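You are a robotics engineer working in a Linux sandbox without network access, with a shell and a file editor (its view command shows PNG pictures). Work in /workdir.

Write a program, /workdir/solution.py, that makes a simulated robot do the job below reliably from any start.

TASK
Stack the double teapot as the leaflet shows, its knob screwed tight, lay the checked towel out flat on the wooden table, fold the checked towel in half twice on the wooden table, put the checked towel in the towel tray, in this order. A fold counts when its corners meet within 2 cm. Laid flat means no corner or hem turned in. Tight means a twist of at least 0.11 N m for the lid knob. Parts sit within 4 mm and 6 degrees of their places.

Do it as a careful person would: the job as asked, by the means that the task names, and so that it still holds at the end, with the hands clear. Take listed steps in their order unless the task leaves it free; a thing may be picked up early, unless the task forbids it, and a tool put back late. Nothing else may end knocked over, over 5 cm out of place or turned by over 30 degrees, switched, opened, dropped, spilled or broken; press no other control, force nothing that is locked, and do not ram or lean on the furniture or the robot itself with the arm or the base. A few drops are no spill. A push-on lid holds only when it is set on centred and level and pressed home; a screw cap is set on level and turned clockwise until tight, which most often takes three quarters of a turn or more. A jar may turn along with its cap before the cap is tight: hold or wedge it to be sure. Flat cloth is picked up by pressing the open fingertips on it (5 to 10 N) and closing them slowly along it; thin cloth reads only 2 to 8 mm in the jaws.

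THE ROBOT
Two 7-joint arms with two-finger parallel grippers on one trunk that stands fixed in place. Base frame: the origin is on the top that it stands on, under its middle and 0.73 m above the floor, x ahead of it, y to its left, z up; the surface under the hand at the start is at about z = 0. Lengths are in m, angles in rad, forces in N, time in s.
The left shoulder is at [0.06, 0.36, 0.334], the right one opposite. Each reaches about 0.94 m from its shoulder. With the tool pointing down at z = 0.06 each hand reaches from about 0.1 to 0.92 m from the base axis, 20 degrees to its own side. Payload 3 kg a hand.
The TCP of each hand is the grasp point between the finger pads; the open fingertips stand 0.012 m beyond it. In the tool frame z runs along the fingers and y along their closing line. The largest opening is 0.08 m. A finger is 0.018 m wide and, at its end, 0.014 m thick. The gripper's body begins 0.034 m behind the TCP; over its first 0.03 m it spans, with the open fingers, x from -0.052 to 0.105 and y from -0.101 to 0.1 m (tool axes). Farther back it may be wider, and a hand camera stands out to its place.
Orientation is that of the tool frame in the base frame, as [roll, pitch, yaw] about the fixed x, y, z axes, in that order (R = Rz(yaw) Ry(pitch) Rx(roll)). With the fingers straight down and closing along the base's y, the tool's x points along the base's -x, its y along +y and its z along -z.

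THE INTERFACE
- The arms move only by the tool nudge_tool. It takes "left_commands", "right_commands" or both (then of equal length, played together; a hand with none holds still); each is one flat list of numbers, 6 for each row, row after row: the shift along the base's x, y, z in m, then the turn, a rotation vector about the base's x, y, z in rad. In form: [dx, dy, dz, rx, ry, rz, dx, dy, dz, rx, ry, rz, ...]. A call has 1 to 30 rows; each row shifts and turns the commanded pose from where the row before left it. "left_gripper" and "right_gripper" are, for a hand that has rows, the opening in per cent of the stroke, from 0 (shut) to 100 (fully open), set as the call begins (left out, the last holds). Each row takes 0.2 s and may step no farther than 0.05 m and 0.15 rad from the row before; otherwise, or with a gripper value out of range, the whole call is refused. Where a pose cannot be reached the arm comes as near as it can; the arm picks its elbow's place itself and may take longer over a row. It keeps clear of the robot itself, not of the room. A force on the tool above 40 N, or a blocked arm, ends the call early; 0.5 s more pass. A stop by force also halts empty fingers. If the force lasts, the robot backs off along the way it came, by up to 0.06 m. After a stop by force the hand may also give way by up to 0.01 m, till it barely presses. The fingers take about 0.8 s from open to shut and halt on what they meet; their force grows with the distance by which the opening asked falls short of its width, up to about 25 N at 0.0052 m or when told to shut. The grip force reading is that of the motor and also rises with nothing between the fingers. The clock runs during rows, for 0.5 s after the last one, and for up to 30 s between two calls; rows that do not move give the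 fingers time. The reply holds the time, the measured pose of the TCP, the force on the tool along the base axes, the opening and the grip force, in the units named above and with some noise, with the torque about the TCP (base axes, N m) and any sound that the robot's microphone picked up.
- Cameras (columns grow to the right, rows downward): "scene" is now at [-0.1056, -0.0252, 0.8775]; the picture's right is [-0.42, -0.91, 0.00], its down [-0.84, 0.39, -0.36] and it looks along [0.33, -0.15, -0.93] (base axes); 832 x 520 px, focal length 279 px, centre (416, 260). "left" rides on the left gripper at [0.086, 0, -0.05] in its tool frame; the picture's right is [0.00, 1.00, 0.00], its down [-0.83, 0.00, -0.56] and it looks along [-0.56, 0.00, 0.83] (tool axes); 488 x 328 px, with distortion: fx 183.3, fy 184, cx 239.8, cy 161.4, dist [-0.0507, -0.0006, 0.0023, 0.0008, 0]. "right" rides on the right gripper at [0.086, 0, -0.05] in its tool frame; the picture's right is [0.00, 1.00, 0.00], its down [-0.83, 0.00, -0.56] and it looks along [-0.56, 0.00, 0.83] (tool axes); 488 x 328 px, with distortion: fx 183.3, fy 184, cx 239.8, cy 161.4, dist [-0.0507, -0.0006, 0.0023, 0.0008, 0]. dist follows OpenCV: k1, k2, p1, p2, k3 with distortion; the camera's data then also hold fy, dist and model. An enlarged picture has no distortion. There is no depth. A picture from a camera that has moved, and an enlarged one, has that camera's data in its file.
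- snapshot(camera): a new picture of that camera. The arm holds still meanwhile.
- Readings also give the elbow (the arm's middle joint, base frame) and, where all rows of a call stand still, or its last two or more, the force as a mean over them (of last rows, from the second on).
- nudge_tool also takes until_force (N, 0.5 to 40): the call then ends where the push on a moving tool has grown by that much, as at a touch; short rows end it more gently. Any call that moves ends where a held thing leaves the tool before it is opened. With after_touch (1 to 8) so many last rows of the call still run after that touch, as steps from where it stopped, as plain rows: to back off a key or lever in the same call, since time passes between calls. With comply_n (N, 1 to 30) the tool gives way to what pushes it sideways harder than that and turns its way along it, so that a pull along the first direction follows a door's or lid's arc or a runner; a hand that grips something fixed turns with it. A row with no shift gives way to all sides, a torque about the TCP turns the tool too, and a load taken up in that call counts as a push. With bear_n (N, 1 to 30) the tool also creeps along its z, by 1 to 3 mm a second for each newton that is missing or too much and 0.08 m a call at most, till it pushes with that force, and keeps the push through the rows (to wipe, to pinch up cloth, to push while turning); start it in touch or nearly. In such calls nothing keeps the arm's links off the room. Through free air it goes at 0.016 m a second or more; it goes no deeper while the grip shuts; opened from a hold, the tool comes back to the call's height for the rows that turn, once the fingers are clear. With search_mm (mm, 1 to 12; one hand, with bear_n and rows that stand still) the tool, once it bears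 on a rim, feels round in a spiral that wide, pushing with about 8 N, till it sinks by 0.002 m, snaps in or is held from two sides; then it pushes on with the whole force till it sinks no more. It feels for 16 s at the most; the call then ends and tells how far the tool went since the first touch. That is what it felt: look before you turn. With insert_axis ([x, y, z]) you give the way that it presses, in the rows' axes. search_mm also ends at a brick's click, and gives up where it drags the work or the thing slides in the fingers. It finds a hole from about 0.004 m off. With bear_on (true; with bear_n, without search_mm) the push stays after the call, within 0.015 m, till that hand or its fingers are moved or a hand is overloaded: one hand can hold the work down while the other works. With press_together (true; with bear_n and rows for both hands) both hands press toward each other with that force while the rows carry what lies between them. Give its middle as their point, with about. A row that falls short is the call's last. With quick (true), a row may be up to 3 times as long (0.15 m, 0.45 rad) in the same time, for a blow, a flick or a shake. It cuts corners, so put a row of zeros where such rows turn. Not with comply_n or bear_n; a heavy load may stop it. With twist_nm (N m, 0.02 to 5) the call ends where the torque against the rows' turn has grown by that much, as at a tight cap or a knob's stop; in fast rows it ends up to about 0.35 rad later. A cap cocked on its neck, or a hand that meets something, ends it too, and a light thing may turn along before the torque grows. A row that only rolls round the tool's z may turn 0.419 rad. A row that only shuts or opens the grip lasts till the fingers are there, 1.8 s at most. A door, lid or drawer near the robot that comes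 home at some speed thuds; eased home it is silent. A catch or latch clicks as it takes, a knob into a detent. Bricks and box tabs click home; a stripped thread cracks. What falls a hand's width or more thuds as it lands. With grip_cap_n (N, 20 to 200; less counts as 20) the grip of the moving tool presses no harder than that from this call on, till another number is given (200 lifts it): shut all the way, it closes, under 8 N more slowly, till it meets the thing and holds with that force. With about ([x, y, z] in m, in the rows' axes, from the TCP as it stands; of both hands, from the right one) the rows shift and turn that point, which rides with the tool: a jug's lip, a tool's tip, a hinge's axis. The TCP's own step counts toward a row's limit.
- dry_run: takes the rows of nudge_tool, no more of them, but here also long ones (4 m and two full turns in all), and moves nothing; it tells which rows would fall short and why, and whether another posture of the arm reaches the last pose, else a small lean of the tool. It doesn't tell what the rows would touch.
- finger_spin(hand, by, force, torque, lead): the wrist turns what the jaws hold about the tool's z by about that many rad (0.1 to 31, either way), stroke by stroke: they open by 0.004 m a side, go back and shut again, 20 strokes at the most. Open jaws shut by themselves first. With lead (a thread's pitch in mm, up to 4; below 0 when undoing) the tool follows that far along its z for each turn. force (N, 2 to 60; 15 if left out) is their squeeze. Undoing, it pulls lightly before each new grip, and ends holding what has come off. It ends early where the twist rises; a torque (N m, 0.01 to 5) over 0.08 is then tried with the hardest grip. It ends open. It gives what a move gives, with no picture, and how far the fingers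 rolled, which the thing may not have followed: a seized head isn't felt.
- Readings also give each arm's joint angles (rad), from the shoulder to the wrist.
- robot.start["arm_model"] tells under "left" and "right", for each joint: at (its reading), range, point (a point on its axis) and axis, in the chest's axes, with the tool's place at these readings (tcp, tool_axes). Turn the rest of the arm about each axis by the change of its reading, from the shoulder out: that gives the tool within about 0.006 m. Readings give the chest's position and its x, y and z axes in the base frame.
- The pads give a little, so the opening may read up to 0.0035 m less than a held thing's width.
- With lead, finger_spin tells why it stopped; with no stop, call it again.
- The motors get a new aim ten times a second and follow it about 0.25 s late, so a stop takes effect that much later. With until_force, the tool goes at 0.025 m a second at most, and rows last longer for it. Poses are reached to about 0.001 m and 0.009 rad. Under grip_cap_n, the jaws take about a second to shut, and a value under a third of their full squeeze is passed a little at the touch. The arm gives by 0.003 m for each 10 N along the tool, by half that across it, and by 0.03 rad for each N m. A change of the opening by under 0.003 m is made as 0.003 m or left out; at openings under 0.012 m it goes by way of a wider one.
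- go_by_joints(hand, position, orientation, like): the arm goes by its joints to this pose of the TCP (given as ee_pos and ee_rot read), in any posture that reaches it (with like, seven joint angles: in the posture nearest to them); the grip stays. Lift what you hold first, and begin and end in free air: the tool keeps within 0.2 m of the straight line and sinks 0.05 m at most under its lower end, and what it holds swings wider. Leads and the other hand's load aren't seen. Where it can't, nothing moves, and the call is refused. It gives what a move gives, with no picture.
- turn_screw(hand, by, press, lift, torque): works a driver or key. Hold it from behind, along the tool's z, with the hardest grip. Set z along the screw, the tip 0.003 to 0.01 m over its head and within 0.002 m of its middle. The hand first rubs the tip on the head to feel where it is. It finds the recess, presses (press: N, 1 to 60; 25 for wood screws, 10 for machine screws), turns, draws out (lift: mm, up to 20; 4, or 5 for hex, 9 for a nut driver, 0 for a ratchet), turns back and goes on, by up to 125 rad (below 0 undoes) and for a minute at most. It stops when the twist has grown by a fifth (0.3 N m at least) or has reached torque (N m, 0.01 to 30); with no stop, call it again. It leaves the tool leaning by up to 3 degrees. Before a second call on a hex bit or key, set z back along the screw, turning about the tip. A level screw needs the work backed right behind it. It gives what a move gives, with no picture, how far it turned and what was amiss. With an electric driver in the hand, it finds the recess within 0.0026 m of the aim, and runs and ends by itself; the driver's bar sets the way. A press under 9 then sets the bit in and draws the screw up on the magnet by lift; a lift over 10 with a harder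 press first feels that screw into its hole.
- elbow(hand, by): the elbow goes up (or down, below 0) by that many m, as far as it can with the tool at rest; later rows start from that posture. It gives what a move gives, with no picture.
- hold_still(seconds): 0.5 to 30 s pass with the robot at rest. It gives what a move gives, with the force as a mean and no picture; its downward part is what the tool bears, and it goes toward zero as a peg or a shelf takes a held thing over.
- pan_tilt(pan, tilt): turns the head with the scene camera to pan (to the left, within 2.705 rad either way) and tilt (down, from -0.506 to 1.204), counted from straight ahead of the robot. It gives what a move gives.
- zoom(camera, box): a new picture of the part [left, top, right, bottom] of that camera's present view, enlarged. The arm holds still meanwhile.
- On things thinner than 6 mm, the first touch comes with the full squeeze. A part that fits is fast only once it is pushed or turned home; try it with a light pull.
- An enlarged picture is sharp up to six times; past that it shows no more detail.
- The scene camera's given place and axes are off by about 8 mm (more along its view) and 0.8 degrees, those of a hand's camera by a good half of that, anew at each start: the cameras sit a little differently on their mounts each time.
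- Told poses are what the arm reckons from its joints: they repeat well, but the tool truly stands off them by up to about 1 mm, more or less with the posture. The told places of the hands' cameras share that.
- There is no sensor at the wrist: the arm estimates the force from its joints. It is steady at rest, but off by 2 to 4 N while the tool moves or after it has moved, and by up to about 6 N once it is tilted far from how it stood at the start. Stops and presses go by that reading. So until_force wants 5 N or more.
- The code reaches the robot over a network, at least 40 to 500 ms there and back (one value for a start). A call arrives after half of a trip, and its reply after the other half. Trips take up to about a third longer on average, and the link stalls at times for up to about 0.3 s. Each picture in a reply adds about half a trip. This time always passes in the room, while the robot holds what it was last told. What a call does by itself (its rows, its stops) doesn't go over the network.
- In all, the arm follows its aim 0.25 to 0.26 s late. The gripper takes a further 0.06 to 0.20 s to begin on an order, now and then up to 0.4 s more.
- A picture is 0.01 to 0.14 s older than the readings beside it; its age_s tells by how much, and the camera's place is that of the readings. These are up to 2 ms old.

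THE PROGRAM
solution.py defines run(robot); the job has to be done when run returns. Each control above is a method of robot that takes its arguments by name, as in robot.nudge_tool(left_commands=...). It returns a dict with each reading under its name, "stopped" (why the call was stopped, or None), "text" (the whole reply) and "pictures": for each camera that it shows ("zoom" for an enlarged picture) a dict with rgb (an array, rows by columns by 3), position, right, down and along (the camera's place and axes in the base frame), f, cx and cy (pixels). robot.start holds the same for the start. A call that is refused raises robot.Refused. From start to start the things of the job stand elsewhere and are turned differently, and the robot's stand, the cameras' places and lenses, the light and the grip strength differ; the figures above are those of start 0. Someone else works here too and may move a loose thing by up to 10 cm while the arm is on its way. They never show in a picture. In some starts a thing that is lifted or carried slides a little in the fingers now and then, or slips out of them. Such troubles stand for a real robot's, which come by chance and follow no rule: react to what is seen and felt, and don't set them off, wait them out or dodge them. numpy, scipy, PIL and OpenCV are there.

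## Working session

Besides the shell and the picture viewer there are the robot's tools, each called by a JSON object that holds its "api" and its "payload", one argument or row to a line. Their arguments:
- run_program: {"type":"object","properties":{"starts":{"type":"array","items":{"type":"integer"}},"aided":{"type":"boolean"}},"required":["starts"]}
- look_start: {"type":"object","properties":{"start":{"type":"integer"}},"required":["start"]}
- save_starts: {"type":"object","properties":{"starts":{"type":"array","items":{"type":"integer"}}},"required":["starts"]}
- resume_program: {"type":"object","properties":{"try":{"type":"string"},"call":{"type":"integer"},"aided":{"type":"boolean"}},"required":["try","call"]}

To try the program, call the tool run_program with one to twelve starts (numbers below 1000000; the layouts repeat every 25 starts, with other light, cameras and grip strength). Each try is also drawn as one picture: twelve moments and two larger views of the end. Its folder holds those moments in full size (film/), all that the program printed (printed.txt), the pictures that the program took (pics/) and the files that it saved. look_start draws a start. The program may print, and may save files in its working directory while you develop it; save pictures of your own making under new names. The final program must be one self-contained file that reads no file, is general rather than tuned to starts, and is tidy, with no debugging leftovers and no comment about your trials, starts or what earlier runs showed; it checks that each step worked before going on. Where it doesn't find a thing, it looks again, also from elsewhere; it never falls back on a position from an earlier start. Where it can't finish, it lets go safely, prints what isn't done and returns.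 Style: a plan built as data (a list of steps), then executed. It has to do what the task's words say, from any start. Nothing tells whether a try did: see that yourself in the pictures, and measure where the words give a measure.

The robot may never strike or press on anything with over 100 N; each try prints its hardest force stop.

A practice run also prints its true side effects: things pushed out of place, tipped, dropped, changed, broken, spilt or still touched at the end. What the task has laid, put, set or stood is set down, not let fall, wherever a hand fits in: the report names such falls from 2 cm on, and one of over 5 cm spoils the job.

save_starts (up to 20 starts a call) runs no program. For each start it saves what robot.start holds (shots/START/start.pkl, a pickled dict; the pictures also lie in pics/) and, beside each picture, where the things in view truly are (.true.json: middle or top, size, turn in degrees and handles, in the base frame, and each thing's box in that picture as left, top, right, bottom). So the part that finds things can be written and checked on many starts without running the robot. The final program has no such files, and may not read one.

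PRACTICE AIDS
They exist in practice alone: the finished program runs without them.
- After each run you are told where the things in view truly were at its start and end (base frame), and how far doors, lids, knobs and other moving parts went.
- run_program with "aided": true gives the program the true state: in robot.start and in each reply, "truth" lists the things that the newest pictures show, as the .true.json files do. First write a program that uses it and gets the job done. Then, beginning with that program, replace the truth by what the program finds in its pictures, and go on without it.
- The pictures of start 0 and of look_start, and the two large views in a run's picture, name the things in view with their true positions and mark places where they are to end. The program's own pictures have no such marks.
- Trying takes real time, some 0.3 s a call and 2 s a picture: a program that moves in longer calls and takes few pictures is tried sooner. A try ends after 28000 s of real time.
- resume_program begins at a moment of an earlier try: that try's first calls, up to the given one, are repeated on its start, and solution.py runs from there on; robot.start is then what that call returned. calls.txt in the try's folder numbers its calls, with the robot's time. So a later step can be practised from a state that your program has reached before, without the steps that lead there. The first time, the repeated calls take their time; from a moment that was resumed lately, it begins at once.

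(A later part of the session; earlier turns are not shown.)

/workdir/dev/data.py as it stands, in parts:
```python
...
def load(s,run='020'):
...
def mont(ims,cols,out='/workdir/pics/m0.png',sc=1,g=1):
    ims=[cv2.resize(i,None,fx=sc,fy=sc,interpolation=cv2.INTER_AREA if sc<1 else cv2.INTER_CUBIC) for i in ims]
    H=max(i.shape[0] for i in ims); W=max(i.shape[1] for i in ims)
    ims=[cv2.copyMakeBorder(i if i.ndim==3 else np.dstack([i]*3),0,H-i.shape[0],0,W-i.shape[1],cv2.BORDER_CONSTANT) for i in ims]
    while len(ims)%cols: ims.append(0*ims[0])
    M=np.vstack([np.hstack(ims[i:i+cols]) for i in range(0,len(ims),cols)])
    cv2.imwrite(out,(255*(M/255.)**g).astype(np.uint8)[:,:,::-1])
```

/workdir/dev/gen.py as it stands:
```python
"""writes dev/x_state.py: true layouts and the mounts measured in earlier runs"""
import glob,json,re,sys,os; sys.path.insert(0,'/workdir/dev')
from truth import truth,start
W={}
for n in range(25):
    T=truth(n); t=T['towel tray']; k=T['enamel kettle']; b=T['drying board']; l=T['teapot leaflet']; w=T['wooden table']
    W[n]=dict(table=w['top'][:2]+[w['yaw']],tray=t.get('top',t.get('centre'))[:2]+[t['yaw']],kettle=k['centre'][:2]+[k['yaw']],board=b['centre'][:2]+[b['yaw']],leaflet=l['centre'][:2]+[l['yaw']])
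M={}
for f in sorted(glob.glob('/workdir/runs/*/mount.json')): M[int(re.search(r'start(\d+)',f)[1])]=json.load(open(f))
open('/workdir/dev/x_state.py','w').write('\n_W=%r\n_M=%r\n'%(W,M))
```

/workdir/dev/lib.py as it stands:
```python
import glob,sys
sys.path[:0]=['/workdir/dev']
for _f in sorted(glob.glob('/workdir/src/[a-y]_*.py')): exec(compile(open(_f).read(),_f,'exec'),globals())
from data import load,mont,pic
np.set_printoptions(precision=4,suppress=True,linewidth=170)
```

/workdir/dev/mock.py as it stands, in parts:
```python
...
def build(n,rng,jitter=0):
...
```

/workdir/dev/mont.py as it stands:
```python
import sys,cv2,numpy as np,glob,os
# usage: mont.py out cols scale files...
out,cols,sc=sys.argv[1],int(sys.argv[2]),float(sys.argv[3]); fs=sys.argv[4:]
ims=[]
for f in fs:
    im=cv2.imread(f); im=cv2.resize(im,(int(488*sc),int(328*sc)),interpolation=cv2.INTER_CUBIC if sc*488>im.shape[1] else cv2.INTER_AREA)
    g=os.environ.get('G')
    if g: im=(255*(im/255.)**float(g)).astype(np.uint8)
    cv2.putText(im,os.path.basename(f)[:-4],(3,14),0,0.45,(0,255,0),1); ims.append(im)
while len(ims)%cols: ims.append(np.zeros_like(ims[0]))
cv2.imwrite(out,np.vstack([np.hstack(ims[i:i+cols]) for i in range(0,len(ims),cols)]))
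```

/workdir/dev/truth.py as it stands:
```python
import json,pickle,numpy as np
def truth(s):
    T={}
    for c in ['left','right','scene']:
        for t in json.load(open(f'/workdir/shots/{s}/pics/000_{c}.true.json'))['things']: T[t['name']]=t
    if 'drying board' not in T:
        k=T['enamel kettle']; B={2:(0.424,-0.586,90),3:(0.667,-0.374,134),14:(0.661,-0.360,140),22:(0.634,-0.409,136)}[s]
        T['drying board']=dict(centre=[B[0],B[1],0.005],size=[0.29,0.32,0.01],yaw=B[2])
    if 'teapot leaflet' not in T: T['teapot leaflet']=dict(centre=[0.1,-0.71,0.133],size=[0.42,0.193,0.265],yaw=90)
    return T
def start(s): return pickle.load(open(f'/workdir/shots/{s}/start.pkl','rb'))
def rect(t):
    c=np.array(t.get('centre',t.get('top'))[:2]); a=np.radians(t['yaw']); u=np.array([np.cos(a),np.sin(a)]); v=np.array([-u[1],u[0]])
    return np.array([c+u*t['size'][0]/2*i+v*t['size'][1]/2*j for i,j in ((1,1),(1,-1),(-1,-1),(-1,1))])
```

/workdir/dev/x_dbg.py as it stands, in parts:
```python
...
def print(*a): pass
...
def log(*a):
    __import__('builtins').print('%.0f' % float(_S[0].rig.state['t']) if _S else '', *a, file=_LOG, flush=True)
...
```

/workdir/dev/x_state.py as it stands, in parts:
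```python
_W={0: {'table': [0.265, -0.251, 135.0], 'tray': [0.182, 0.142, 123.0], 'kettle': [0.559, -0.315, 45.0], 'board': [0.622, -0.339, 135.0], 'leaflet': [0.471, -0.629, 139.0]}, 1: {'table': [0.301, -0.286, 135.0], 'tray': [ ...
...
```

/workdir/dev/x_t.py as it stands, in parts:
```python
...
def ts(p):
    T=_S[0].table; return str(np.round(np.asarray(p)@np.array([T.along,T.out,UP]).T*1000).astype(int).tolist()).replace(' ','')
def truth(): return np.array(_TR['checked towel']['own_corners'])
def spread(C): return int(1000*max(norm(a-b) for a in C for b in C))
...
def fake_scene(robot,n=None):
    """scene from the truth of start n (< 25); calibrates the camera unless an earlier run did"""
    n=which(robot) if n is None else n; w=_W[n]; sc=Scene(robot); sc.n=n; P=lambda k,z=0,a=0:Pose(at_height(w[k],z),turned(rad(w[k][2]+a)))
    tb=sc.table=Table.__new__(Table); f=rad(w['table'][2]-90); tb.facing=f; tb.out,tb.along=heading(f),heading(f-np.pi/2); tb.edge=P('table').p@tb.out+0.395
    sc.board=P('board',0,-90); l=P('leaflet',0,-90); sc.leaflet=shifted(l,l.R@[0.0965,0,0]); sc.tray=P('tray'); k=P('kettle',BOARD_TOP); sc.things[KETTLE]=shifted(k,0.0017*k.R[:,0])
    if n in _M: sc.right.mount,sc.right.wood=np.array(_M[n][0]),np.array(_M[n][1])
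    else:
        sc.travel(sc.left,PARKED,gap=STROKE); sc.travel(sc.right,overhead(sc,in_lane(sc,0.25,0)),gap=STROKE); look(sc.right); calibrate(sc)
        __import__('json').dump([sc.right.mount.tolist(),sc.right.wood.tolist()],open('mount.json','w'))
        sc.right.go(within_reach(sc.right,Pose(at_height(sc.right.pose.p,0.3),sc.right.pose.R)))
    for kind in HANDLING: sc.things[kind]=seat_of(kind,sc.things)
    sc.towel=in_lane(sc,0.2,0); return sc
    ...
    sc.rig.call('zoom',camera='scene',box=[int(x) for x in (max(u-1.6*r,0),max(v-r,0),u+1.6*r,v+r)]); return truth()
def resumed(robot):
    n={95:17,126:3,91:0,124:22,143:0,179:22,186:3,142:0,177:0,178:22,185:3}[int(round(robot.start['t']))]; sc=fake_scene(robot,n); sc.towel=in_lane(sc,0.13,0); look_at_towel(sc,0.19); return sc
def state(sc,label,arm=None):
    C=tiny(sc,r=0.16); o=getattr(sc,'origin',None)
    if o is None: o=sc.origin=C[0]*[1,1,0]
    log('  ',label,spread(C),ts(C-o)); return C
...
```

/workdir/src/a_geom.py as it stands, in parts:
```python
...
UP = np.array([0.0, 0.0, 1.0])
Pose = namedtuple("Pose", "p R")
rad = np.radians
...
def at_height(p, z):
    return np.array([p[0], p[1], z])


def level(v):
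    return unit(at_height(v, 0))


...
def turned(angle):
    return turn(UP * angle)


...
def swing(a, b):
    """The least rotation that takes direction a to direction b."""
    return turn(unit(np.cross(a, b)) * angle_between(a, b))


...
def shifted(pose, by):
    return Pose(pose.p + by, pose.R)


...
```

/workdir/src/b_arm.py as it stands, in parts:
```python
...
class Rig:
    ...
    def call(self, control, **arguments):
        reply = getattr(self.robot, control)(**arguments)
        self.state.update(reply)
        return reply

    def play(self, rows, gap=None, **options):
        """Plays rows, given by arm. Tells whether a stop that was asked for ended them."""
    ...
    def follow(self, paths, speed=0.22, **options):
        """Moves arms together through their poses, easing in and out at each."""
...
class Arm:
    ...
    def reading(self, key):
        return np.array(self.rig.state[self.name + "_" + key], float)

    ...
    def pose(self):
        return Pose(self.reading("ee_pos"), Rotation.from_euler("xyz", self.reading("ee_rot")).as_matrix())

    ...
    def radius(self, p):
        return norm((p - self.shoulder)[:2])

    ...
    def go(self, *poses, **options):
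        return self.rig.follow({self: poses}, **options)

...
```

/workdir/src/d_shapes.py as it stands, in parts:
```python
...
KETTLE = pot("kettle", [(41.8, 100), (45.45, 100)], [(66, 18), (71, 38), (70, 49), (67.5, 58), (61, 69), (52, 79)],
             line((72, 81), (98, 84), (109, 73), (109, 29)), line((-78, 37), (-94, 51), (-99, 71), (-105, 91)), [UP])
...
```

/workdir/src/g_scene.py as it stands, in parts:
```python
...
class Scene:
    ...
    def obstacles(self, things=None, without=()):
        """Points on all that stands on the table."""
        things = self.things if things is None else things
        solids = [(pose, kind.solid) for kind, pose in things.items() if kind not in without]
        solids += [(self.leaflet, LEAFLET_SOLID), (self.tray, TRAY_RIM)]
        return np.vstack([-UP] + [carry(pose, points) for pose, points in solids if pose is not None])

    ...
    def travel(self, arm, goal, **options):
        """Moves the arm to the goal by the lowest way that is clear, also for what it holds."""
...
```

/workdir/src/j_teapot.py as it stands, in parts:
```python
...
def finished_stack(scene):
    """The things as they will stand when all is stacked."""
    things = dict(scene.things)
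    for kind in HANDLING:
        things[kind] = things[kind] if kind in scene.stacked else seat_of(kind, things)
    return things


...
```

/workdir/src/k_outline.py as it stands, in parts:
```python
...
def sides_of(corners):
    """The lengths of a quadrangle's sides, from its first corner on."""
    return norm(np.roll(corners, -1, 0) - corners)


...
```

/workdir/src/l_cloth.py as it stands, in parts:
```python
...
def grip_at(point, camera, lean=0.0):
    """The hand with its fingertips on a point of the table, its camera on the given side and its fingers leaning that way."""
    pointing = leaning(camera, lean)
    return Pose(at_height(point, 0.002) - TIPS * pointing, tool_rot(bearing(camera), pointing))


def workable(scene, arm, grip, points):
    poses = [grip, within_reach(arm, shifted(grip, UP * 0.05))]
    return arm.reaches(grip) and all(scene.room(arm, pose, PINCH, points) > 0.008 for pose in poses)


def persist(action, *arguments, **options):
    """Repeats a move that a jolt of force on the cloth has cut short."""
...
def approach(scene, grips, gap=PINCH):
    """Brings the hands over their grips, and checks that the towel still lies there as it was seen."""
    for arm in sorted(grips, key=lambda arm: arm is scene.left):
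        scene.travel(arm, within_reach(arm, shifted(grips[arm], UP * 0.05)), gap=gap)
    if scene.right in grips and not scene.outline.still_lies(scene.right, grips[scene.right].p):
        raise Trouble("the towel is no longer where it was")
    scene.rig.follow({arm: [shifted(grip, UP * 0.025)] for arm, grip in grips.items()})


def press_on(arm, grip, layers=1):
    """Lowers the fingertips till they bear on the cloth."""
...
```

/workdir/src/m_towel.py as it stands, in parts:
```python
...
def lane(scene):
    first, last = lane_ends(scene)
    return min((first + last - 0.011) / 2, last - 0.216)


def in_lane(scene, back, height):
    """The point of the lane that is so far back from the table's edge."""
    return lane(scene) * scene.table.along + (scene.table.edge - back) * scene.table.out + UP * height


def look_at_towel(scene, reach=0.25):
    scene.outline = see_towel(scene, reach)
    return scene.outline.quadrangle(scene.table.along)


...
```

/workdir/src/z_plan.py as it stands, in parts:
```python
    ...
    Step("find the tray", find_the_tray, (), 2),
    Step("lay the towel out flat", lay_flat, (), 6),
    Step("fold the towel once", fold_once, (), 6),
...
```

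```bash
cd /workdir; ./lg 095 130 | grep -v "spike\|scoop\|slide" | sed 's/ (F[-0-9]* z[-0-9.]*)//g; s/the towel out flat//; s/the towel //g; s/ top 0.0[0-9]*//; s/  */ /g' | awk '/^--/{printf "\n%s: ",$2; next}{sub(/^[0-9]+ /,""); printf "%s; ",$0}'
```

```text
095_start1: TROUBLE lay | is not between the fingers c12-25; pinch l 2.4 r 2.4; see 0.1144 [292 374 307 395] mis 19 c54 open 1.0 z [1 1]; TROUBLE lay | is not lying flat c32-54; see 0.1144 [290 391 288 395] mis 20 c57 open 1.0 z [1 1]; pinch l 2.8 r 2.4; see 0.0606 [311 201 304 200] mis 9 c75 F1 [-16,-1,-2] [-21,11,2] hem [7,-3,-8]; TROUBLE fold again | the fingers met something above c75-85; call 87 ['right handthe arm can: row 2 (row 2: the arm would meet the other arm; short by 0.013 m and 0.0 rad)'] [0.3217, ; TROUBLE backing off | the right arm falls short c85-87; see 0.0604 [309 200 304 201] mis 9 c90 F1 [-16,-1,-2] [-21,11,2] hem [7,-2,-8]; TROUBLE fold again | the fingers met something above c87-100; see 0.0603 [310 198 303 202] mis 8 c107 F1 [-16,-1,-2] [-21,11,2] hem [8,-2,-8]; TROUBLE fold again | is not between the fingers c104-122; 
095_start10: call 31 ['left hand arm can: row 21 (row 21: the arm would meet the other arm; short by 0.023 m and 0.087 rad)'] [0.2475, -; TROUBLE lay | the left arm falls short c12-31; call 33 ['right handthe arm can: row 2 (row 2: the arm would meet the other arm; short by 0.004 m and 0.0 rad)'] [0.2557, -; TROUBLE backing off | the right arm falls short c31-33; call 38 ['left hand arm can: row 21 (row 21: the arm would meet the other arm; short by 0.013 m and 0.052 rad)'] [0.2464, -; TROUBLE lay | the left arm falls short c33-38; call 40 ['right handthe arm can: row 1 (row 1: the arm would meet the other arm; short by 0.007 m and 0.0 rad)'] [0.2464, -; TROUBLE backing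 off | the right arm falls short c38-40; call 45 ['left hand arm can: row 21 (row 21: the arm would meet the other arm; short by 0.011 m and 0.052 rad)'] [0.2476, ; TROUBLE lay | the left arm falls short c40-45; call 47 ['right handthe arm can: row 1 (row 1: the arm would meet the other arm; short by 0.007 m and 0.0 rad)'] [0.2476, ; TROUBLE backing off | the right arm falls short c45-47; 
095_start11: pinch l 2.6 r 2.4; see 0.1148 [291 391 298 391] mis 19 c34 open 0.99 z [1 1]; pinch l 2.9 r 2.9; see 0.0608 [305 207 302 199] mis 14 c52 F1 [-12,-1,-2] [-11,5,1] hem [1,-3,-3]; see 0.0310 [147 205 153 211] mis 8 c84 F2 12 [[-12,0,5],[-4,1,5],[-6,-4,1],[-7,8,1]] z32; 
095_start12: pinch l 3.0 r 3.0; see 0.1130 [292 384 298 388] mis 12 c22 open 1.0 z [1 1]; pinch l 3.0 r 3.0; see 0.0596 [302 200 303 200] mis 16 c40 F1 [-10,-1,-2] [-8,6,0] hem [2,-2,-2]; call 71 ['right hand row 2 (row 2: joint 6, 7 at its end (1 is at the shoulder); short by 0.04 m and 0.07 rad)'] [0.4359, ; TROUBLE fold again | the right arm falls short c40-71; call 73 ['right hand row 2 (row 2: joint 6, 7 at its end (1 is at the shoulder); short by 0.014 m and 0.0 rad)'] [0.4343, ; TROUBLE backing off | the right arm falls short c71-73; call 75 ['right handrow 1 (row 1: joint 6, 7 at its end (1 is at the shoulder); short by 0.02 m and 0.035 rad)'] [0.4338, ; TROUBLE fold again | the right arm falls short c73-75; call 77 ['right hand row 2 (row 2: joint 6, 7 at its end (1 is at the shoulder); short by 0.014 m and 0.0 rad)'] [0.4325, ; TROUBLE backing off | the right arm falls short c75-77; call 79 ['right handow 1 (row 1: joint 6, 7 at its end (1 is at the shoulder); short by 0.019 m and 0.035 rad)'] [0.4314, ; TROUBLE fold again | the right arm falls short c77-79; call 81 ['right hand row 2 (row 2: joint 6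, 7 at its end (1 is at the shoulder); short by 0.014 m and 0.0 rad)'] [0.4297, ; TROUBLE backing off | the right arm falls short c79-81; 
095_start13: pinch l 2.0 r 2.7; see 0.1144 [291 381 314 398] mis 16 c35 open 1.0 z [3 1]; TROUBLE lay | is not lying flat c12-35; see 0.1144 [292 381 315 396] mis 15 c38 open 1.0 z [3 1]; pinch l 2.7 r 2.0; see 0.1153 [292 394 298 401] mis 22 c56 open 1.0 z [5 1]; TROUBLE lay | is not lying flat c35-56; see 0.1152 [292 393 301 406] mis 22 c59 open 1.0 z [5 1]; pinch l 2.0 r 3.4; see 0.1154 [291 380 307 399] mis 12 c77 open 1.0 z [1 1]; pinch l 3.1 r 3.1; see 0.0606 [308 210 327 201] mis 19 c95 F1 [-11,1,0] [-14,7,1] hem [1,-2,-4]; see 0.0308 [136 209 145 211] mis 9 c127 F2 20 [[-5,3,13],[3,9,2],[-3,-2,1],[-17,4,1]] z25; 
095_start2: call 24 ['left hand arm can: row 22 (row 22: the arm would meet the other arm; short by 0.021 m and 0.087 rad)'] [0.303, -0; TROUBLE lay | the left arm falls short c12-24; call 26 ['right handthe arm can: row 1 (row 1: the arm would meet the other arm; short by 0.007 m and 0.0 rad)'] [0.303, -0; TROUBLE backing off | the right arm falls short c24-26; call 31 ['left hand arm can: row 22 (row 22: the arm would meet the other arm; short by 0.018 m and 0.07 rad)'] [0.3024, -; TROUBLE lay | the left arm falls short c26-31; call 33 ['right handthe arm can: row 1 (row 1: the arm would meet the other arm; short by 0.006 m and 0.0 rad)'] [0.3024, -; TROUBLE backing off | the right arm falls short c31-33; call 38 ['left hand arm can: row 22 (row 22: the arm would meet the other arm; short by 0.021 m and 0.087 rad)'] [0.3035, -; TROUBLE lay | the left arm falls short c33-38; call 40 ['right handthe arm can: row 1 (row 1: the arm would meet the other arm; short by 0.007 m and 0.0 rad)'] [0.3034, -; TROUBLE backing off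 | the right arm falls short c38-40; 
095_start4: pinch l 3.1 r 2.6; see 0.1140 [290 388 295 390] mis 12 c34 open 0.99 z [1 1]; TROUBLE fold once | the fingers met something above c34-44; see 0.1136 [292 386 297 387] mis 14 c51 open 0.99 z [1 1]; TROUBLE fold once | the fingers met something above c48-61; see 0.1143 [290 386 315 394] mis 21 c68 open 0.99 z [1 1]; TROUBLE fold once | is not lying flat c65-68; see 0.1143 [290 384 306 397] mis 20 c71 open 0.99 z [1 1]; pinch l 3.0 r 2.6; see 0.0602 [304 204 308 200] mis 8 c90 F1 [-11,2,-2] [-10,6,1] hem [0,-1,-2]; see 0.0314 [139 207 147 211] mis 8 c122 F2 22 [[-6,5,20],[8,6,5],[-3,-6,1],[-10,-1,1]] z22; 
095_start5: pinch l 2.9 r 2.9; see 0.1136 [289 388 301 390] mis 12 c21 open 0.99 z [1 1]; pinch l 2.7 r 2.9; see 0.0597 [303 201 308 197] mis 9 c39 F1 [-10,0,-2] [-7,7,-1] hem [1,-1,-3]; see 0.0306 [147 201 137 219] mis 11 c71 F2 16 [[-5,4,16],[7,2,4],[-3,-2,2],[-9,5,1]] z35; 
095_start6: pinch l 2.2 r 2.2; see 0.1140 [292 376 304 390] mis 17 c35 open 0.99 z [1 1]; TROUBLE lay | is not lying flat c12-35; see 0.1140 [292 376 307 391] mis 17 c38 open 0.99 z [1 1]; pinch l 2.6 r 2.6; see 0.0604 [323 174 305 203] mis 22 c56 F1 [-28,0,1] [-28,-15,8] hem [1,8,-8]; TROUBLE fold once | is not neatly folded once c38-56; see 0.0605 [322 173 306 200] mis 25 c59 F1 [-28,0,1] [-28,-15,8] hem [1,10,-8]; TROUBLE fold once | is not lying flat c56-59; see 0.0605 [322 175 304 203] mis 22 c62 F1 [-28,0,1] [-28,-15,8] hem [1,8,-8]; pinch l 2.2 r 2.6; see 0.0610 [325 182 306 203] mis 24 c80 F1 [-33,-1,2] [-33,-23,15] hem [1,8,-8]; TROUBLE lay | is not lying flat c59-80; see 0.0606 [326 179 308 203] mis 26 c83 F1 [-33,-1,2] [-33,-23,15] hem [2,8,-8]; pinch l 3.0 r 2.2; see 0.0612 [327 183 309 202] mis 25 c101 F1 [-34,1,2] [-35,-24,16] hem [1,8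,-8]; TROUBLE lay | is not lying flat c80-101; 
095_start7: pinch l 2.9 r 2.1; call 14 ['left hand e arm can: row 7 (row 7: the arm would meet the other arm; short by 0.014 m and 0.017 rad)'] [0.4566, -; TROUBLE lay | the left arm falls short c0-14; TROUBLE lay | no short side of lies open c21-24; TROUBLE lay | no short side of lies open c24-27; 
095_start8: pinch l 2.7 r 2.3; see 0.1033 [283 336 273 389] mis 25 c40 open 0.91 z [1 1]; TROUBLE lay | is not lying flat c12-40; see 0.1032 [283 332 275 389] mis 26 c43 open 0.91 z [1 1]; pinch l 2.7 r 3.0; see 0.1113 [296 352 297 386] mis 22 c62 open 0.98 z [3 1]; TROUBLE lay | is not lying flat c40-62; see 0.1112 [294 349 303 386] mis 25 c65 open 0.98 z [3 1]; pinch l 2.7 r 2.7; see 0.1121 [298 362 313 390] mis 18 c83 open 0.97 z [1 1]; TROUBLE lay | is not lying flat c62-83; 
095_start9: pinch l 3.1 r 2.5; see 0.1072 [294 368 299 406] mis 35 c28 open 0.92 z [13 2]; TROUBLE lay | is not lying flat c0-28; see 0.1072 [295 369 293 408] mis 37 c33 open 0.92 z [13 2]; TROUBLE lay | is not between the fingers c28-42; see 0.0786 [292 347 326 396] mis 135 c54; TROUBLE lay | no short side of lies open c49-54; 
```

```bash
cd /workdir && cat > dev/at <<'E'
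#!/usr/bin/env python
"""at cols scale run start:call,call ... : montage of the zoom pictures taken at (or last before) these calls"""
import sys,glob,subprocess
cols,sc,run=sys.argv[1:4]; files=[]
for a in sys.argv[4:]:
    st,cs=a.split(':'); d=glob.glob('/workdir/runs/%s_start%s'%(run if '/' not in st else st.split('/')[0],st.split('/')[-1]))[0]
    zs=[int(l.split()[0]) for l in open(d+'/calls.txt') if l.split()[-1]=='zoom']; P=sorted(glob.glob(d+'/pics/*_zoom.png'))
    P=P[-len(zs):] if len(P)>len(zs) else P; zs=zs[-len(P):]
    for c in cs.split(','):
        i=max(i for i,z in enumerate(zs) if z<=int(c)); files.append(P[i])
subprocess.run(['python','/workdir/dev/mont.py','/workdir/pics/m0.png',cols,sc]+files)
E
chmod +x dev/at; dev/at 4 0.8 095 1:54,75 6:35,56 13:35,95 9:28 8:83; python - <<'E'
import json,numpy as np
for n in (1,6,13,9,8,11,5,12):
    D=json.load(open(f'/workdir/runs/095_start{n}/data.json'))
    d=[x for x in D['look'] if abs(x['C'][0][1]-x['C'][1][1])>300 ][0]; C=np.array(d['C']); print(n,d['c'],np.round(C-C[0]*[1,1,0]).astype(int).tolist(),d['top'],'quad-true',np.round(np.array(d['quad'])-C[[0,3,2,1]])[:,:2].astype(int).tolist())
E
```

```text
1 54 [[0, 0, 1], [16, -393, 1], [305, -394, 1], [281, -3, 1]] 0.016 quad-true [[17, -391], [27, -392], [-2, 373], [-18, 396]]
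6 35 [[0, 0, 1], [13, -388, 1], [303, -392, 1], [281, -2, 1]] 0.012 quad-true [[14, -390], [25, -392], [-5, 374], [-19, 387]]
13 35 [[0, 0, 3], [23, -395, 1], [313, -390, 1], [292, 1, 1]] 0.01 quad-true [[24, -394], [23, -392], [-4, 380], [-28, 397]]
9 28 [[0, 0, 13], [46, -385, 1], [334, -346, 1], [267, 4, 2]] 0.028 quad-true [[45, -385], [70, -351], [-54, 363], [-65, 401]]
8 40 [[0, 0, 1], [54, -389, 1], [327, -326, 4], [250, 6, 1]] 0.028 quad-true [[54, -388], [81, -336], [-55, 328], [-54, 386]]
11 34 [[0, 0, 1], [22, -391, 2], [311, -388, 1], [294, 2, 1]] 0.013 quad-true [[24, -391], [21, -394], [-13, 387], [-22, 390]]
5 21 [[0, 0, 1], [14, -392, 1], [303, -390, 1], [292, -1, 1]] 0.01 quad-true [[16, -390], [13, -391], [-4, 387], [-16, 392]]
12 22 [[0, 0, 1], [23, -393, 1], [312, -387, 1], [290, 1, 1]] 0.014 quad-true [[23, -392], [25, -389], [-15, 383], [-23, 389]]
```

View /workdir/pics/m0.png

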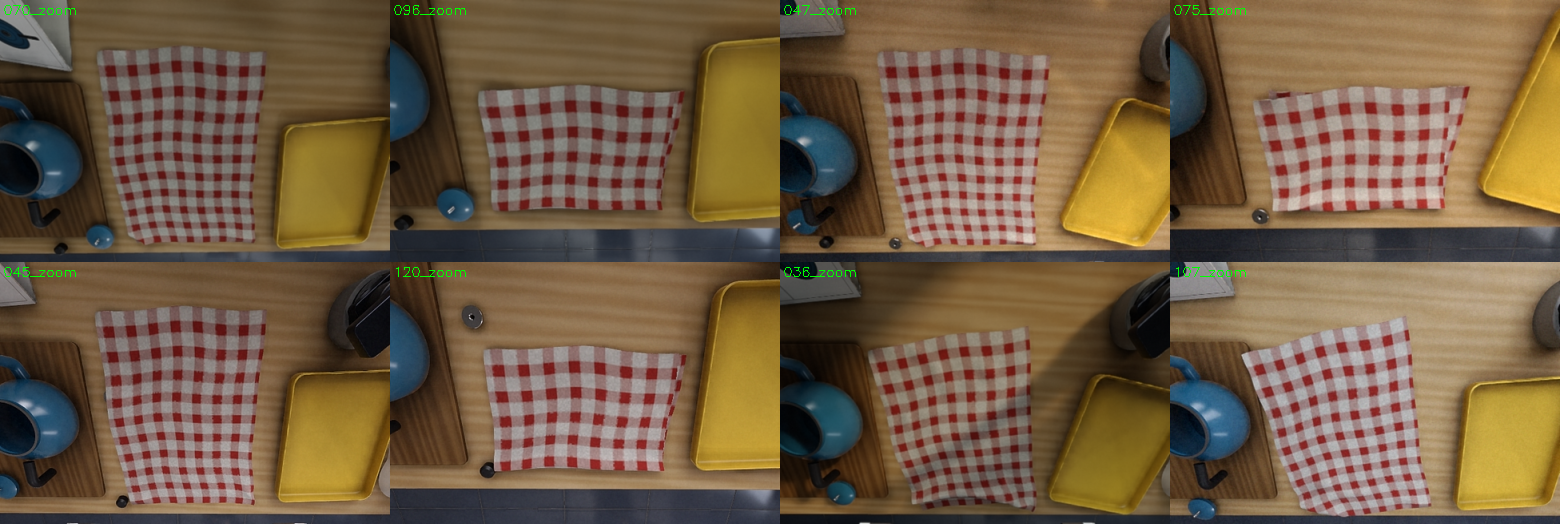

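```bash
cd /workdir && cat >> dev/gen.py <<'E'
R={}
for l in open('/workdir/dev/points.txt'):
    for a in l.split():
        run,st,c=a.split(':'); t=[float(x.split()[1]) for x in open('/workdir/runs/%s_start%s/calls.txt'%(run,st)) if x.split()[0]==c][0]; R[t]=(int(st),a)
open('/workdir/dev/x_state.py','a').write('_R=%r\n'%R)
E
python - <<'E'
p='/workdir/dev/x_t.py'; s=open(p).read()
i=s.index('def resumed'); j=s.index('def state')
s=s[:i]+'''def resumed(robot,back=0.14):
    n,name=_R[min(_R,key=lambda t:abs(t-robot.start['t']))]; sc=fake_scene(robot,n); sc.towel=in_lane(sc,back,0); log('from',name); return sc
'''+s[j:]
s=s.replace("w=_W[n]; sc=Scene","w=_W[n%25]; sc=Scene")
open(p,'w').write(s)
E
echo "095:4:122 095:5:71 095:13:127 095:6:35" > dev/points.txt
cat > dev/x_e.py <<'E'
def shot(sc,label,o):
    sc.right.rig.call('zoom',camera='right',box=[94,40,394,242]); C=truth(); log(label,spread(C),ts(C-o*[1,1,0]),_TR['checked towel']['top_z'])
def run(robot):
    sc=resumed(robot); T=sc.table; arm=sc.right; q=look_at_towel(sc,0.25); flat=sc.n==6
    corner=q[2] if flat else q[1]; inward=-T.along+(-1 if flat else 1)*T.out; o=truth()[3 if flat else 2]
    grip=grip_at(corner+inward*[0.012,0.012,0]+(-0.012*T.out if flat else -0.008*T.along),-T.along if flat else -T.out)
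    sc.travel(arm,shifted(grip,UP*0.04),gap=0); shot(sc,'before',o)
    for hold in (0.5,6):
        press_on(arm,grip,4); persist(arm.nudge,-UP*0.001); sc.rig.call('hold_still',seconds=hold); log('F',arm.reading('wrist_force')[2],ts(arm.pose.p-o*[1,1,0]))
        arm.go(shifted(grip,UP*0.04),speed=0.1); shot(sc,'pressed',o)
    sc.rig.call('hold_still',seconds=20); shot(sc,'later',o)
E
./mx
```

```text
(no output)
```

{"api": "resume_program", "payload": {
  "try": "095_start4",
  "call": 122,
  "aided": true
}}

```text
start 4: the program ran to its end; ended at 273 s after 18 calls; force stops 0; side effects: none; picture: runs/096_start4/film.png
truly, at the start (base frame, m): enamel kettle middle [0.577, -0.32, 0.06], turned 46.0 degrees; enamel teapot middle [0.664, -0.449, 0.05], turned 46.0 degrees; tea strainer middle [0.853, -0.41, 0.026], turned 29.0 degrees; teapot lid middle [0.734, -0.272, 0.03], turned 136.0 degrees; knob collar middle [0.445, -0.237, 0.004], turned 134.0 degrees; lid knob middle [0.782, -0.232, 0.01], turned -175.0 degrees; checked towel middle [0.381, -0.027, 0.01], its own corners [[0.568, -0.008, 0.001], [0.358, 0.173, 0.001], [0.378, -0.034, 0.013], [0.386, -0.232, 0.002]], 60% lying open; wooden table top [0.265, -0.251, 0.0], turned 135.0 degrees; towel tray top [0.193, 0.149, 0.004], turned 146.0 degrees; teapot leaflet middle [0.469, -0.655, 0.133], turned 119.0 degrees; drying board middle [0.641, -0.342, 0.005], turned 136.0 degrees
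truly, at the end (base frame, m): enamel kettle middle [0.577, -0.32, 0.06], turned 46.0 degrees; enamel teapot middle [0.664, -0.449, 0.05], turned 46.0 degrees; tea strainer middle [0.853, -0.41, 0.026], turned 29.0 degrees; teapot lid middle [0.734, -0.272, 0.03], turned 136.0 degrees; knob collar middle [0.452, -0.251, 0.004], turned 117.0 degrees; lid knob middle [0.782, -0.232, 0.01], turned -175.0 degrees; checked towel middle [0.451, -0.046, 0.005], its own corners [[0.435, -0.158, 0.016], [0.442, -0.163, 0.005], [0.426, -0.164, 0.002], [0.425, -0.155, 0.001]], 27% lying open; wooden table top [0.265, -0.251, 0.0], turned 135.0 degrees; towel tray top [0.193, 0.149, 0.004], turned 146.0 degrees; drying board middle [0.641, -0.342, 0.005], turned 136.0 degrees; towel tray middle [0.193, 0.149, 0.015], turned 146.0 degrees
```

{"api": "resume_program", "payload": {
  "try": "095_start6",
  "call": 35,
  "aided": true
}}

```text
start 6: the program ran to its end; ended at 139 s after 19 calls; force stops 2, the hardest at 40 N; side effects: none; picture: runs/097_start6/film.png
truly, at the start (base frame, m): enamel kettle middle [0.559, -0.315, 0.06], turned 45.0 degrees; enamel teapot middle [0.746, -0.462, 0.045], turned 141.0 degrees; tea strainer middle [0.779, -0.324, 0.038], turned -160.0 degrees; teapot lid middle [0.716, -0.271, 0.03], turned 135.0 degrees; knob collar middle [0.638, -0.092, 0.004], turned 46.0 degrees; lid knob middle [0.743, -0.208, 0.01], turned -8.0 degrees; checked towel middle [0.325, -0.135, 0.01], its own corners [[0.512, -0.127, 0.001], [0.317, 0.065, 0.001], [0.323, -0.143, 0.013], [0.317, -0.34, 0.002]], 60% lying open; wooden table top [0.265, -0.251, 0.0], turned 135.0 degrees; towel tray top [0.171, 0.154, 0.004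], turned 120.0 degrees; teapot leaflet middle [0.456, -0.608, 0.133], turned 137.0 degrees; drying board middle [0.622, -0.339, 0.005], turned 135.0 degrees
truly, at the end (base frame, m): enamel kettle middle [0.559, -0.315, 0.06], turned 45.0 degrees; enamel teapot middle [0.746, -0.462, 0.045], turned 141.0 degrees; tea strainer middle [0.779, -0.324, 0.038], turned -160.0 degrees; teapot lid middle [0.716, -0.271, 0.03], turned 135.0 degrees; knob collar middle [0.638, -0.092, 0.004], turned 46.0 degrees; lid knob middle [0.743, -0.208, 0.01], turned -8.0 degrees; checked towel middle [0.385, -0.103, 0.001], its own corners [[0.413, 0.148, 0.001], [0.148, -0.135, 0.001], [0.35, -0.343, 0.001], [0.619, -0.054, 0.002]], 99% lying open; wooden table top [0.265, -0.251, 0.0], turned 135.0 degrees; towel tray top [0.171, 0.154, 0.004], turned 120.0 degrees; drying board middle [0.622, -0.339, 0.005], turned 135.0 degrees
```

```bash
cd /workdir && ./lg 096 150; ./lg 097 150; C=4 dev/last 4 0.8 096 097
```

```text
-- 096_start4
226 from 095:4:122
228   see 0.0313 [138 202 146 211] mis 8 c3 F2 22 [[-3,4,20],[10,5,5],[0,-7,1],[-7,-2,1]] z22
232 before 22 [[-3,11,20],[11,12,5],[0,0,1],[-7,6,1]] 0.022
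238 F 4.5 [-18,13,17]
239 pressed 19 [[1,11,16],[11,12,5],[0,0,1],[-7,6,1]] 0.022
250 F 3.2 [-19,14,17]
252 pressed 19 [[2,11,16],[11,12,5],[0,0,2],[-7,6,1]] 0.022
272 later 19 [[2,11,16],[11,12,5],[0,0,2],[-7,6,1]] 0.022
-- 097_start6
84 from 095:6:35
89   see 0.1135 [292 377 302 387] mis 16 c5 open 0.99 top 0.012 z [1 1]
94 before 495 [[-281,2,1],[-268,-385,1],[22,-390,1],[0,0,1]] 0.012
101 F 3.5 [3,-39,15]
102 pressed 495 [[-281,2,1],[-268,-385,1],[22,-390,1],[7,6,2]] 0.011
115 F 2.7 [3,-39,15]
116 pressed 495 [[-281,2,1],[-268,-385,1],[22,-390,1],[8,5,2]] 0.011
138 later 495 [[-281,2,1],[-268,-385,1],[22,-390,1],[8,5,2]] 0.011
```

View /workdir/pics/m0.png

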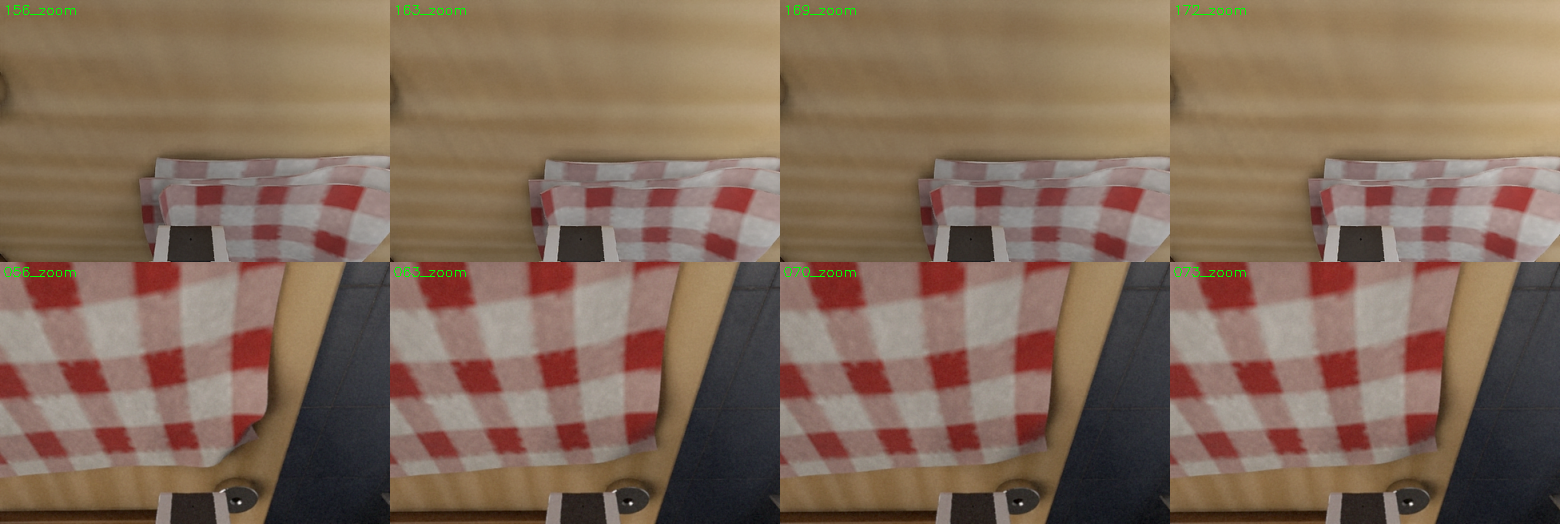

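```bash
cd /workdir
ls runs/095_start7/film; grep -h "would meet\|at its end" runs/095_start7/log.txt runs/095_start12/log.txt runs/095_start2/log.txt | head -3 | cut -c1-220; sed -n 1,30p runs/095_start7/calls.txt | tr '\n' ';' | sed 's/ s nudge_tool//g'; python - <<'E'
import pickle
s=pickle.load(open('/workdir/shots/0/start.pkl','rb')); m=s['arm_model']['right']
print({k:v for k,v in m.items()})
E
```

```text
00_0s.png
01_5s.png
02_12s.png
03_12s.png
04_19s.png
05_27s.png
06_34s.png
07_40s.png
08_45s.png
09_45s.png
10_51s.png
11_51s.png
29    call 14  ['left hand e arm can: row 7 (row 7: the arm would meet the other arm; short by 0.014 m and 0.017 rad)'] [0.4566, -0.1799, 0.4032]
139    call 71  ['right hand row 2 (row 2: joint 6, 7 at its end (1 is at the shoulder); short by 0.04 m and 0.07 rad)'] [0.4359, -0.1622, 0.1348]
140    call 73  ['right hand row 2 (row 2: joint 6, 7 at its end (1 is at the shoulder); short by 0.014 m and 0.0 rad)'] [0.4343, -0.1637, 0.1407]
1 2.7;2 5.0;3 5.2 s zoom;4 8.7;5 11.6;6 11.8 s zoom;7 13.0;8 15.6;9 18.5;10 19.4;11 21.5;12 22.5;13 26.6;14 28.7;15 33.6;16 35.3;17 37.0;18 38.1;19 39.6;20 40.9;21 42.4;22 45.2;23 48.5;24 48.7 s zoom;25 49.8;26 51.1;27 51.3 s zoom;{'at': [0.0089, -0.91577, -0.16563, 2.8667, -0.14067, 1.18805, -0.04032], 'range': [[-2.86234, 2.86234], [-1.72788, 1.72788], [-2.86234, 2.86234], [0.10472, 3.03687], [-2.86234, 2.86234], [-0.57596, 3.12414], [-3.64774, 2.07694]], 'point': [[0.06, -0.36, 0.0], [0.06, -0.36, 0.0], [-0.1906, -0.3622, 0.1925], [-0.1409, -0.3754, 0.2571], [0.245, -0.4023, 0.1892], [0.245, -0.4023, 0.1892], [0.3329, -0.4057, 0.0822]], 'axis': [[0.0, 0.0, 1.0], [-0.0089, 1.0, 0.0], [-0.793, -0.0071, 0.6091], [0.0917, 0.9872, 0.1308], [0.9268, -0.0365, -0.3739], [0.0397, 0.9992, 0.0007], [-0.0004, 0.0007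, -1.0]], 'slides': [False, False, False, False, False, False, False], 'tcp': [0.3329, -0.4056, -0.0178], 'tool_axes': [[-1.0, -0.0006, 0.0004], [-0.0006, 1.0, 0.0007], [-0.0004, 0.0007, -1.0]]}
```

```bash
cd /workdir && python dev/mont.py pics/m0.png 3 0.6 runs/095_start9/film/0[2-4]*.png runs/095_start8/film/0[3-4]*.png runs/095_start7/film/05*.png; grep -n "slide\|pinch" runs/095_start9/log.txt runs/095_start8/log.txt | head -5 | cut -c1-120; sed -n 10,28p runs/095_start9/calls.txt | tr '\n' ';' | sed 's/ s nudge_tool//g'
```

```text
runs/095_start9/log.txt:1:16   slide [-43,0,0] 
runs/095_start9/log.txt:2:39   pinch l 3.1 (F2 z1.2) r 2.5 (F6 z1.5)
runs/095_start8/log.txt:1:42   slide [-43,-1,0] 
runs/095_start8/log.txt:2:72   pinch l 2.7 (F1 z-0.2) r 2.3 (F4 z1.3)
runs/095_start8/log.txt:6:128   pinch l 2.7 (F3 z-0.2) r 3.0 (F3 z-0.8)
10 20.6 s zoom;11 23.4;12 28.0;13 28.2 s zoom;14 29.6;15 32.4;16 35.2;17 36.1;18 38.1;19 39.2;20 44.0;21 48.3;22 53.9;23 55.5;24 56.8;25 58.5;26 61.1;27 64.5;28 64.7 s zoom;
```

View /workdir/pics/m0.png

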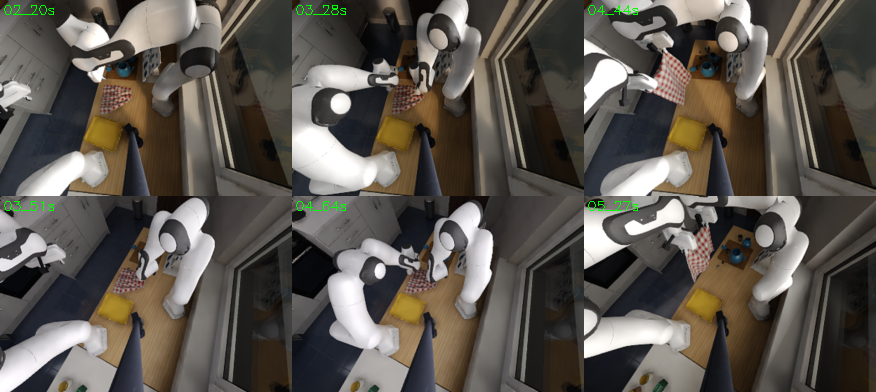

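```bash
cd /workdir/dev && cat > t_lay2.py <<'E'
from mock import *
for n in range(25):
    b,sc=build(n,np.random.default_rng(0)); sc.things=finished_stack(sc); C=np.array(truth(n)['checked towel']['own_corners'])*[1,1,0]; pts=sc.obstacles(); ends=C[[0,3]]; T=sc.table; o=[]
    for side in (0,1):
        outward, inward = level(ends[side] - ends[1 - side]), np.cross(level(ends[1] - ends[0]), UP); r=None
        for lean,yaw in sorted(itertools.product((0,8,15,23,30),(0,15,-15,30,-30,45,-45,60,-60,90)),key=lambda x:x[0]*2+abs(x[1])):
            cam=turned(rad(yaw)*(1 if side else -1)*-1)@outward
            if workable(sc,sc.arms[side],grip_at(ends[side]+0.015*inward-0.016*outward,cam,rad(lean)),pts): r=(lean,yaw); break
        o.append(r)
    f=lambda p:(int(1000*(p@T.along-lane(sc))),int(1000*(p@T.out-T.edge)))
    print(n,'c0',f(ends[0]),'c3',f(ends[1]),'kettle',f(sc.things[KETTLE].p),'rL %.2f rR %.2f'%(sc.left.radius(ends[0]),sc.right.radius(ends[1])),*o, 'shR',f(sc.right.shoulder) if n in(0,1,2,9) else '')
E
python t_lay2.py
```

```text
0 c0 (74, -47) c3 (139, -328) kettle (286, -232) rL 0.62 rR 0.34 (0, 0) (0, 0) shR (-33, -617)
1 c0 (125, -111) c3 (174, -395) kettle (287, -233) rL 0.72 rR 0.34 (0, 0) (8, 0) shR (-84, -617)
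2 c0 (119, -44) c3 (99, -332) kettle (287, -208) rL 0.87 rR 0.21 (30, -15) (15, 0) shR (122, -544)
3 c0 (76, -73) c3 (119, -358) kettle (287, -224) rL 0.68 rR 0.33 (0, 0) (0, 0) shR 
4 c0 (60, -8) c3 (89, -296) kettle (286, -223) rL 0.63 rR 0.35 (0, 0) (0, 0) shR 
5 c0 (77, -3) c3 (117, -288) kettle (286, -232) rL 0.63 rR 0.36 (0, 0) (0, 0) shR 
6 c0 (120, -132) c3 (133, -421) kettle (286, -232) rL 0.66 rR 0.26 (0, 0) (8, 0) shR 
7 c0 (98, -32) c3 (125, -319) kettle (286, -232) rL 0.65 rR 0.34 (0, 0) (0, 0) shR 
8 c0 (91, -11) c3 (149, -294) kettle (286, -232) rL 0.64 rR 0.37 (0, 0) (0, 45) shR 
9 c0 (120, -43) c3 (173, -328) kettle (287, -233) rL 0.62 rR 0.33 (0, 0) (0, 30) shR (16, -617)
10 c0 (105, -92) c3 (182, -371) kettle (287, -232) rL 0.83 rR 0.18 (15, -15) None shR 
11 c0 (91, -100) c3 (115, -387) kettle (286, -232) rL 0.64 rR 0.27 (0, 0) (0, 0) shR 
12 c0 (81, -102) c3 (102, -390) kettle (292, -233) rL 0.62 rR 0.26 (0, 0) (8, 0) shR 
13 c0 (91, -91) c3 (135, -377) kettle (287, -233) rL 0.59 rR 0.27 (0, 0) (0, 0) shR 
14 c0 (94, -100) c3 (95, -389) kettle (309, -224) rL 0.66 rR 0.27 (0, 0) (0, 0) shR 
15 c0 (141, -126) c3 (122, -414) kettle (287, -233) rL 0.68 rR 0.26 (0, 0) (8, 0) shR 
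16 c0 (111, -47) c3 (123, -335) kettle (305, -230) rL 0.87 rR 0.21 (30, -15) (15, 0) shR 
17 c0 (135, -89) c3 (151, -377) kettle (286, -232) rL 0.68 rR 0.30 (0, 0) (0, 0) shR 
18 c0 (177, -122) c3 (167, -410) kettle (314, -225) rL 0.72 rR 0.29 (0, 15) (0, 0) shR 
19 c0 (89, -102) c3 (86, -391) kettle (328, -229) rL 0.64 rR 0.26 (0, 0) (8, 0) shR 
20 c0 (133, -89) c3 (170, -376) kettle (303, -233) rL 0.66 rR 0.31 (0, 0) (0, 0) shR 
21 c0 (102, -29) c3 (118, -316) kettle (287, -233) rL 0.65 rR 0.34 (0, 0) (0, 0) shR 
22 c0 (136, -102) c3 (185, -386) kettle (305, -224) rL 0.72 rR 0.31 (0, 0) (0, 0) shR 
23 c0 (104, -116) c3 (92, -404) kettle (289, -232) rL 0.64 rR 0.25 (0, 0) (8, 0) shR 
24 c0 (117, -78) c3 (157, -365) kettle (287, -232) rL 0.85 rR 0.18 (15, -30) (23, 15) shR 
```

```bash
cd /workdir && for s in 6 1 13; do awk -v s=$s '{c[NR]=$1" "$2" "$4} END{printf "%s: ",s; for(i=(s==1?44:25);i<=(s==1?54:35);i++) printf "%s; ",c[i]; print ""}' runs/095_start$s/calls.txt | sed 's/ nudge_tool//g'; done
```

```text
6: 25 53.6; 26 55.7; 27 60.9; 28 65.4; 29 71.2; 30 72.9; 31 75.0; 32 76.8; 33 79.8; 34 83.3; 35 83.8 zoom; 
1: 44 79.9; 45 81.7; 46 86.5; 47 90.8; 48 96.2; 49 97.6; 50 99.3; 51 101.0; 52 103.6; 53 106.9; 54 107.0 zoom; 
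13: 25 52.4; 26 54.3; 27 59.9; 28 64.3; 29 69.9; 30 71.5; 31 72.9; 32 74.7; 33 77.3; 34 80.7; 35 80.9 zoom; 
```

```bash
cd /workdir && echo "095:6:29 095:1:48 095:13:29" > dev/points.txt; cat > dev/x_e.py <<'E'
def shot(sc,label):
    sc.right.rig.call('zoom',camera='right',box=[74,30,414,258]); C=truth(); log(label,ts(C[[0,3]]-np.array([a.pose.p for a in sc.arms])*[1,1,0]),'sides',np.round(1000*sides_of(C)).astype(int),_TR['checked towel']['top_z'])
def run(robot):
    sc=resumed(robot); T=sc.table; arms=sc.arms; out=T.out
    sc.rig.follow({a:[Pose(at_height(a.pose.p+0.02*out,0.018),swing(a.pose.R[:,1],level(a.pose.R[:,1]))@a.pose.R)] for a in arms},speed=0.04); shot(sc,'low')
    sc.rig.play({a:[np.r_[out*0.025/3,0,0,0]]*3+[np.zeros(6)] for a in arms},gap=0.05); shot(sc,'open')
    sc.rig.follow({a:[shifted(a.pose,0.04*UP)] for a in arms},speed=0.08); shot(sc,'up')
    for a in arms:
        g=Pose(at_height(a.pose.p+0.012*out,0.014),a.pose.R); a.go(shifted(g,UP*0.02),gap=0.05); press_on(a,g,2); a.go(shifted(g,UP*0.044))
    shot(sc,'pressed')
E
./mx
```

```text
(no output)
```

{"api": "resume_program", "payload": {
  "try": "095_start6",
  "call": 29,
  "aided": true
}}

```text
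start 6: the program ran to its end; ended at 91 s after 13 calls; force stops 2, the hardest at 40 N; side effects: none; picture: runs/098_start6/film.png
truly, at the start (base frame, m): enamel kettle middle [0.559, -0.315, 0.06], turned 45.0 degrees; enamel teapot middle [0.746, -0.462, 0.045], turned 141.0 degrees; tea strainer middle [0.779, -0.324, 0.038], turned -160.0 degrees; teapot lid middle [0.716, -0.271, 0.03], turned 135.0 degrees; knob collar middle [0.638, -0.092, 0.004], turned 46.0 degrees; lid knob middle [0.743, -0.208, 0.01], turned -8.0 degrees; checked towel middle [0.325, -0.135, 0.01], its own corners [[0.512, -0.127, 0.001], [0.317, 0.065, 0.001], [0.323, -0.143, 0.013], [0.317, -0.34, 0.002]], 60% lying open; wooden table top [0.265, -0.251, 0.0], turned 135.0 degrees; towel tray top [0.171, 0.154, 0.004], turned 120.0 degrees; teapot leaflet middle [0.456, -0.608, 0.133], turned 137.0 degrees; drying board middle [0.622, -0.339, 0.005], turned 135.0 degrees
truly, at the end (base frame, m): enamel kettle middle [0.559, -0.315, 0.06], turned 45.0 degrees; enamel teapot middle [0.746, -0.462, 0.045], turned 141.0 degrees; tea strainer middle [0.779, -0.324, 0.038], turned -160.0 degrees; teapot lid middle [0.716, -0.271, 0.03], turned 135.0 degrees; knob collar middle [0.638, -0.092, 0.004], turned 46.0 degrees; lid knob middle [0.743, -0.208, 0.01], turned -8.0 degrees; checked towel middle [0.381, -0.11, 0.001], its own corners [[0.417, 0.143, 0.001], [0.143, -0.141, 0.001], [0.343, -0.35, 0.001], [0.612, -0.065, 0.001]], 99% lying open; wooden table top [0.265, -0.251, 0.0], turned 135.0 degrees; towel tray top [0.171, 0.154, 0.004], turned 120.0 degrees; towel tray middle [0.171, 0.154, 0.015], turned 120.0 degrees; drying board middle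 [0.622, -0.339, 0.005], turned 135.0 degrees
```

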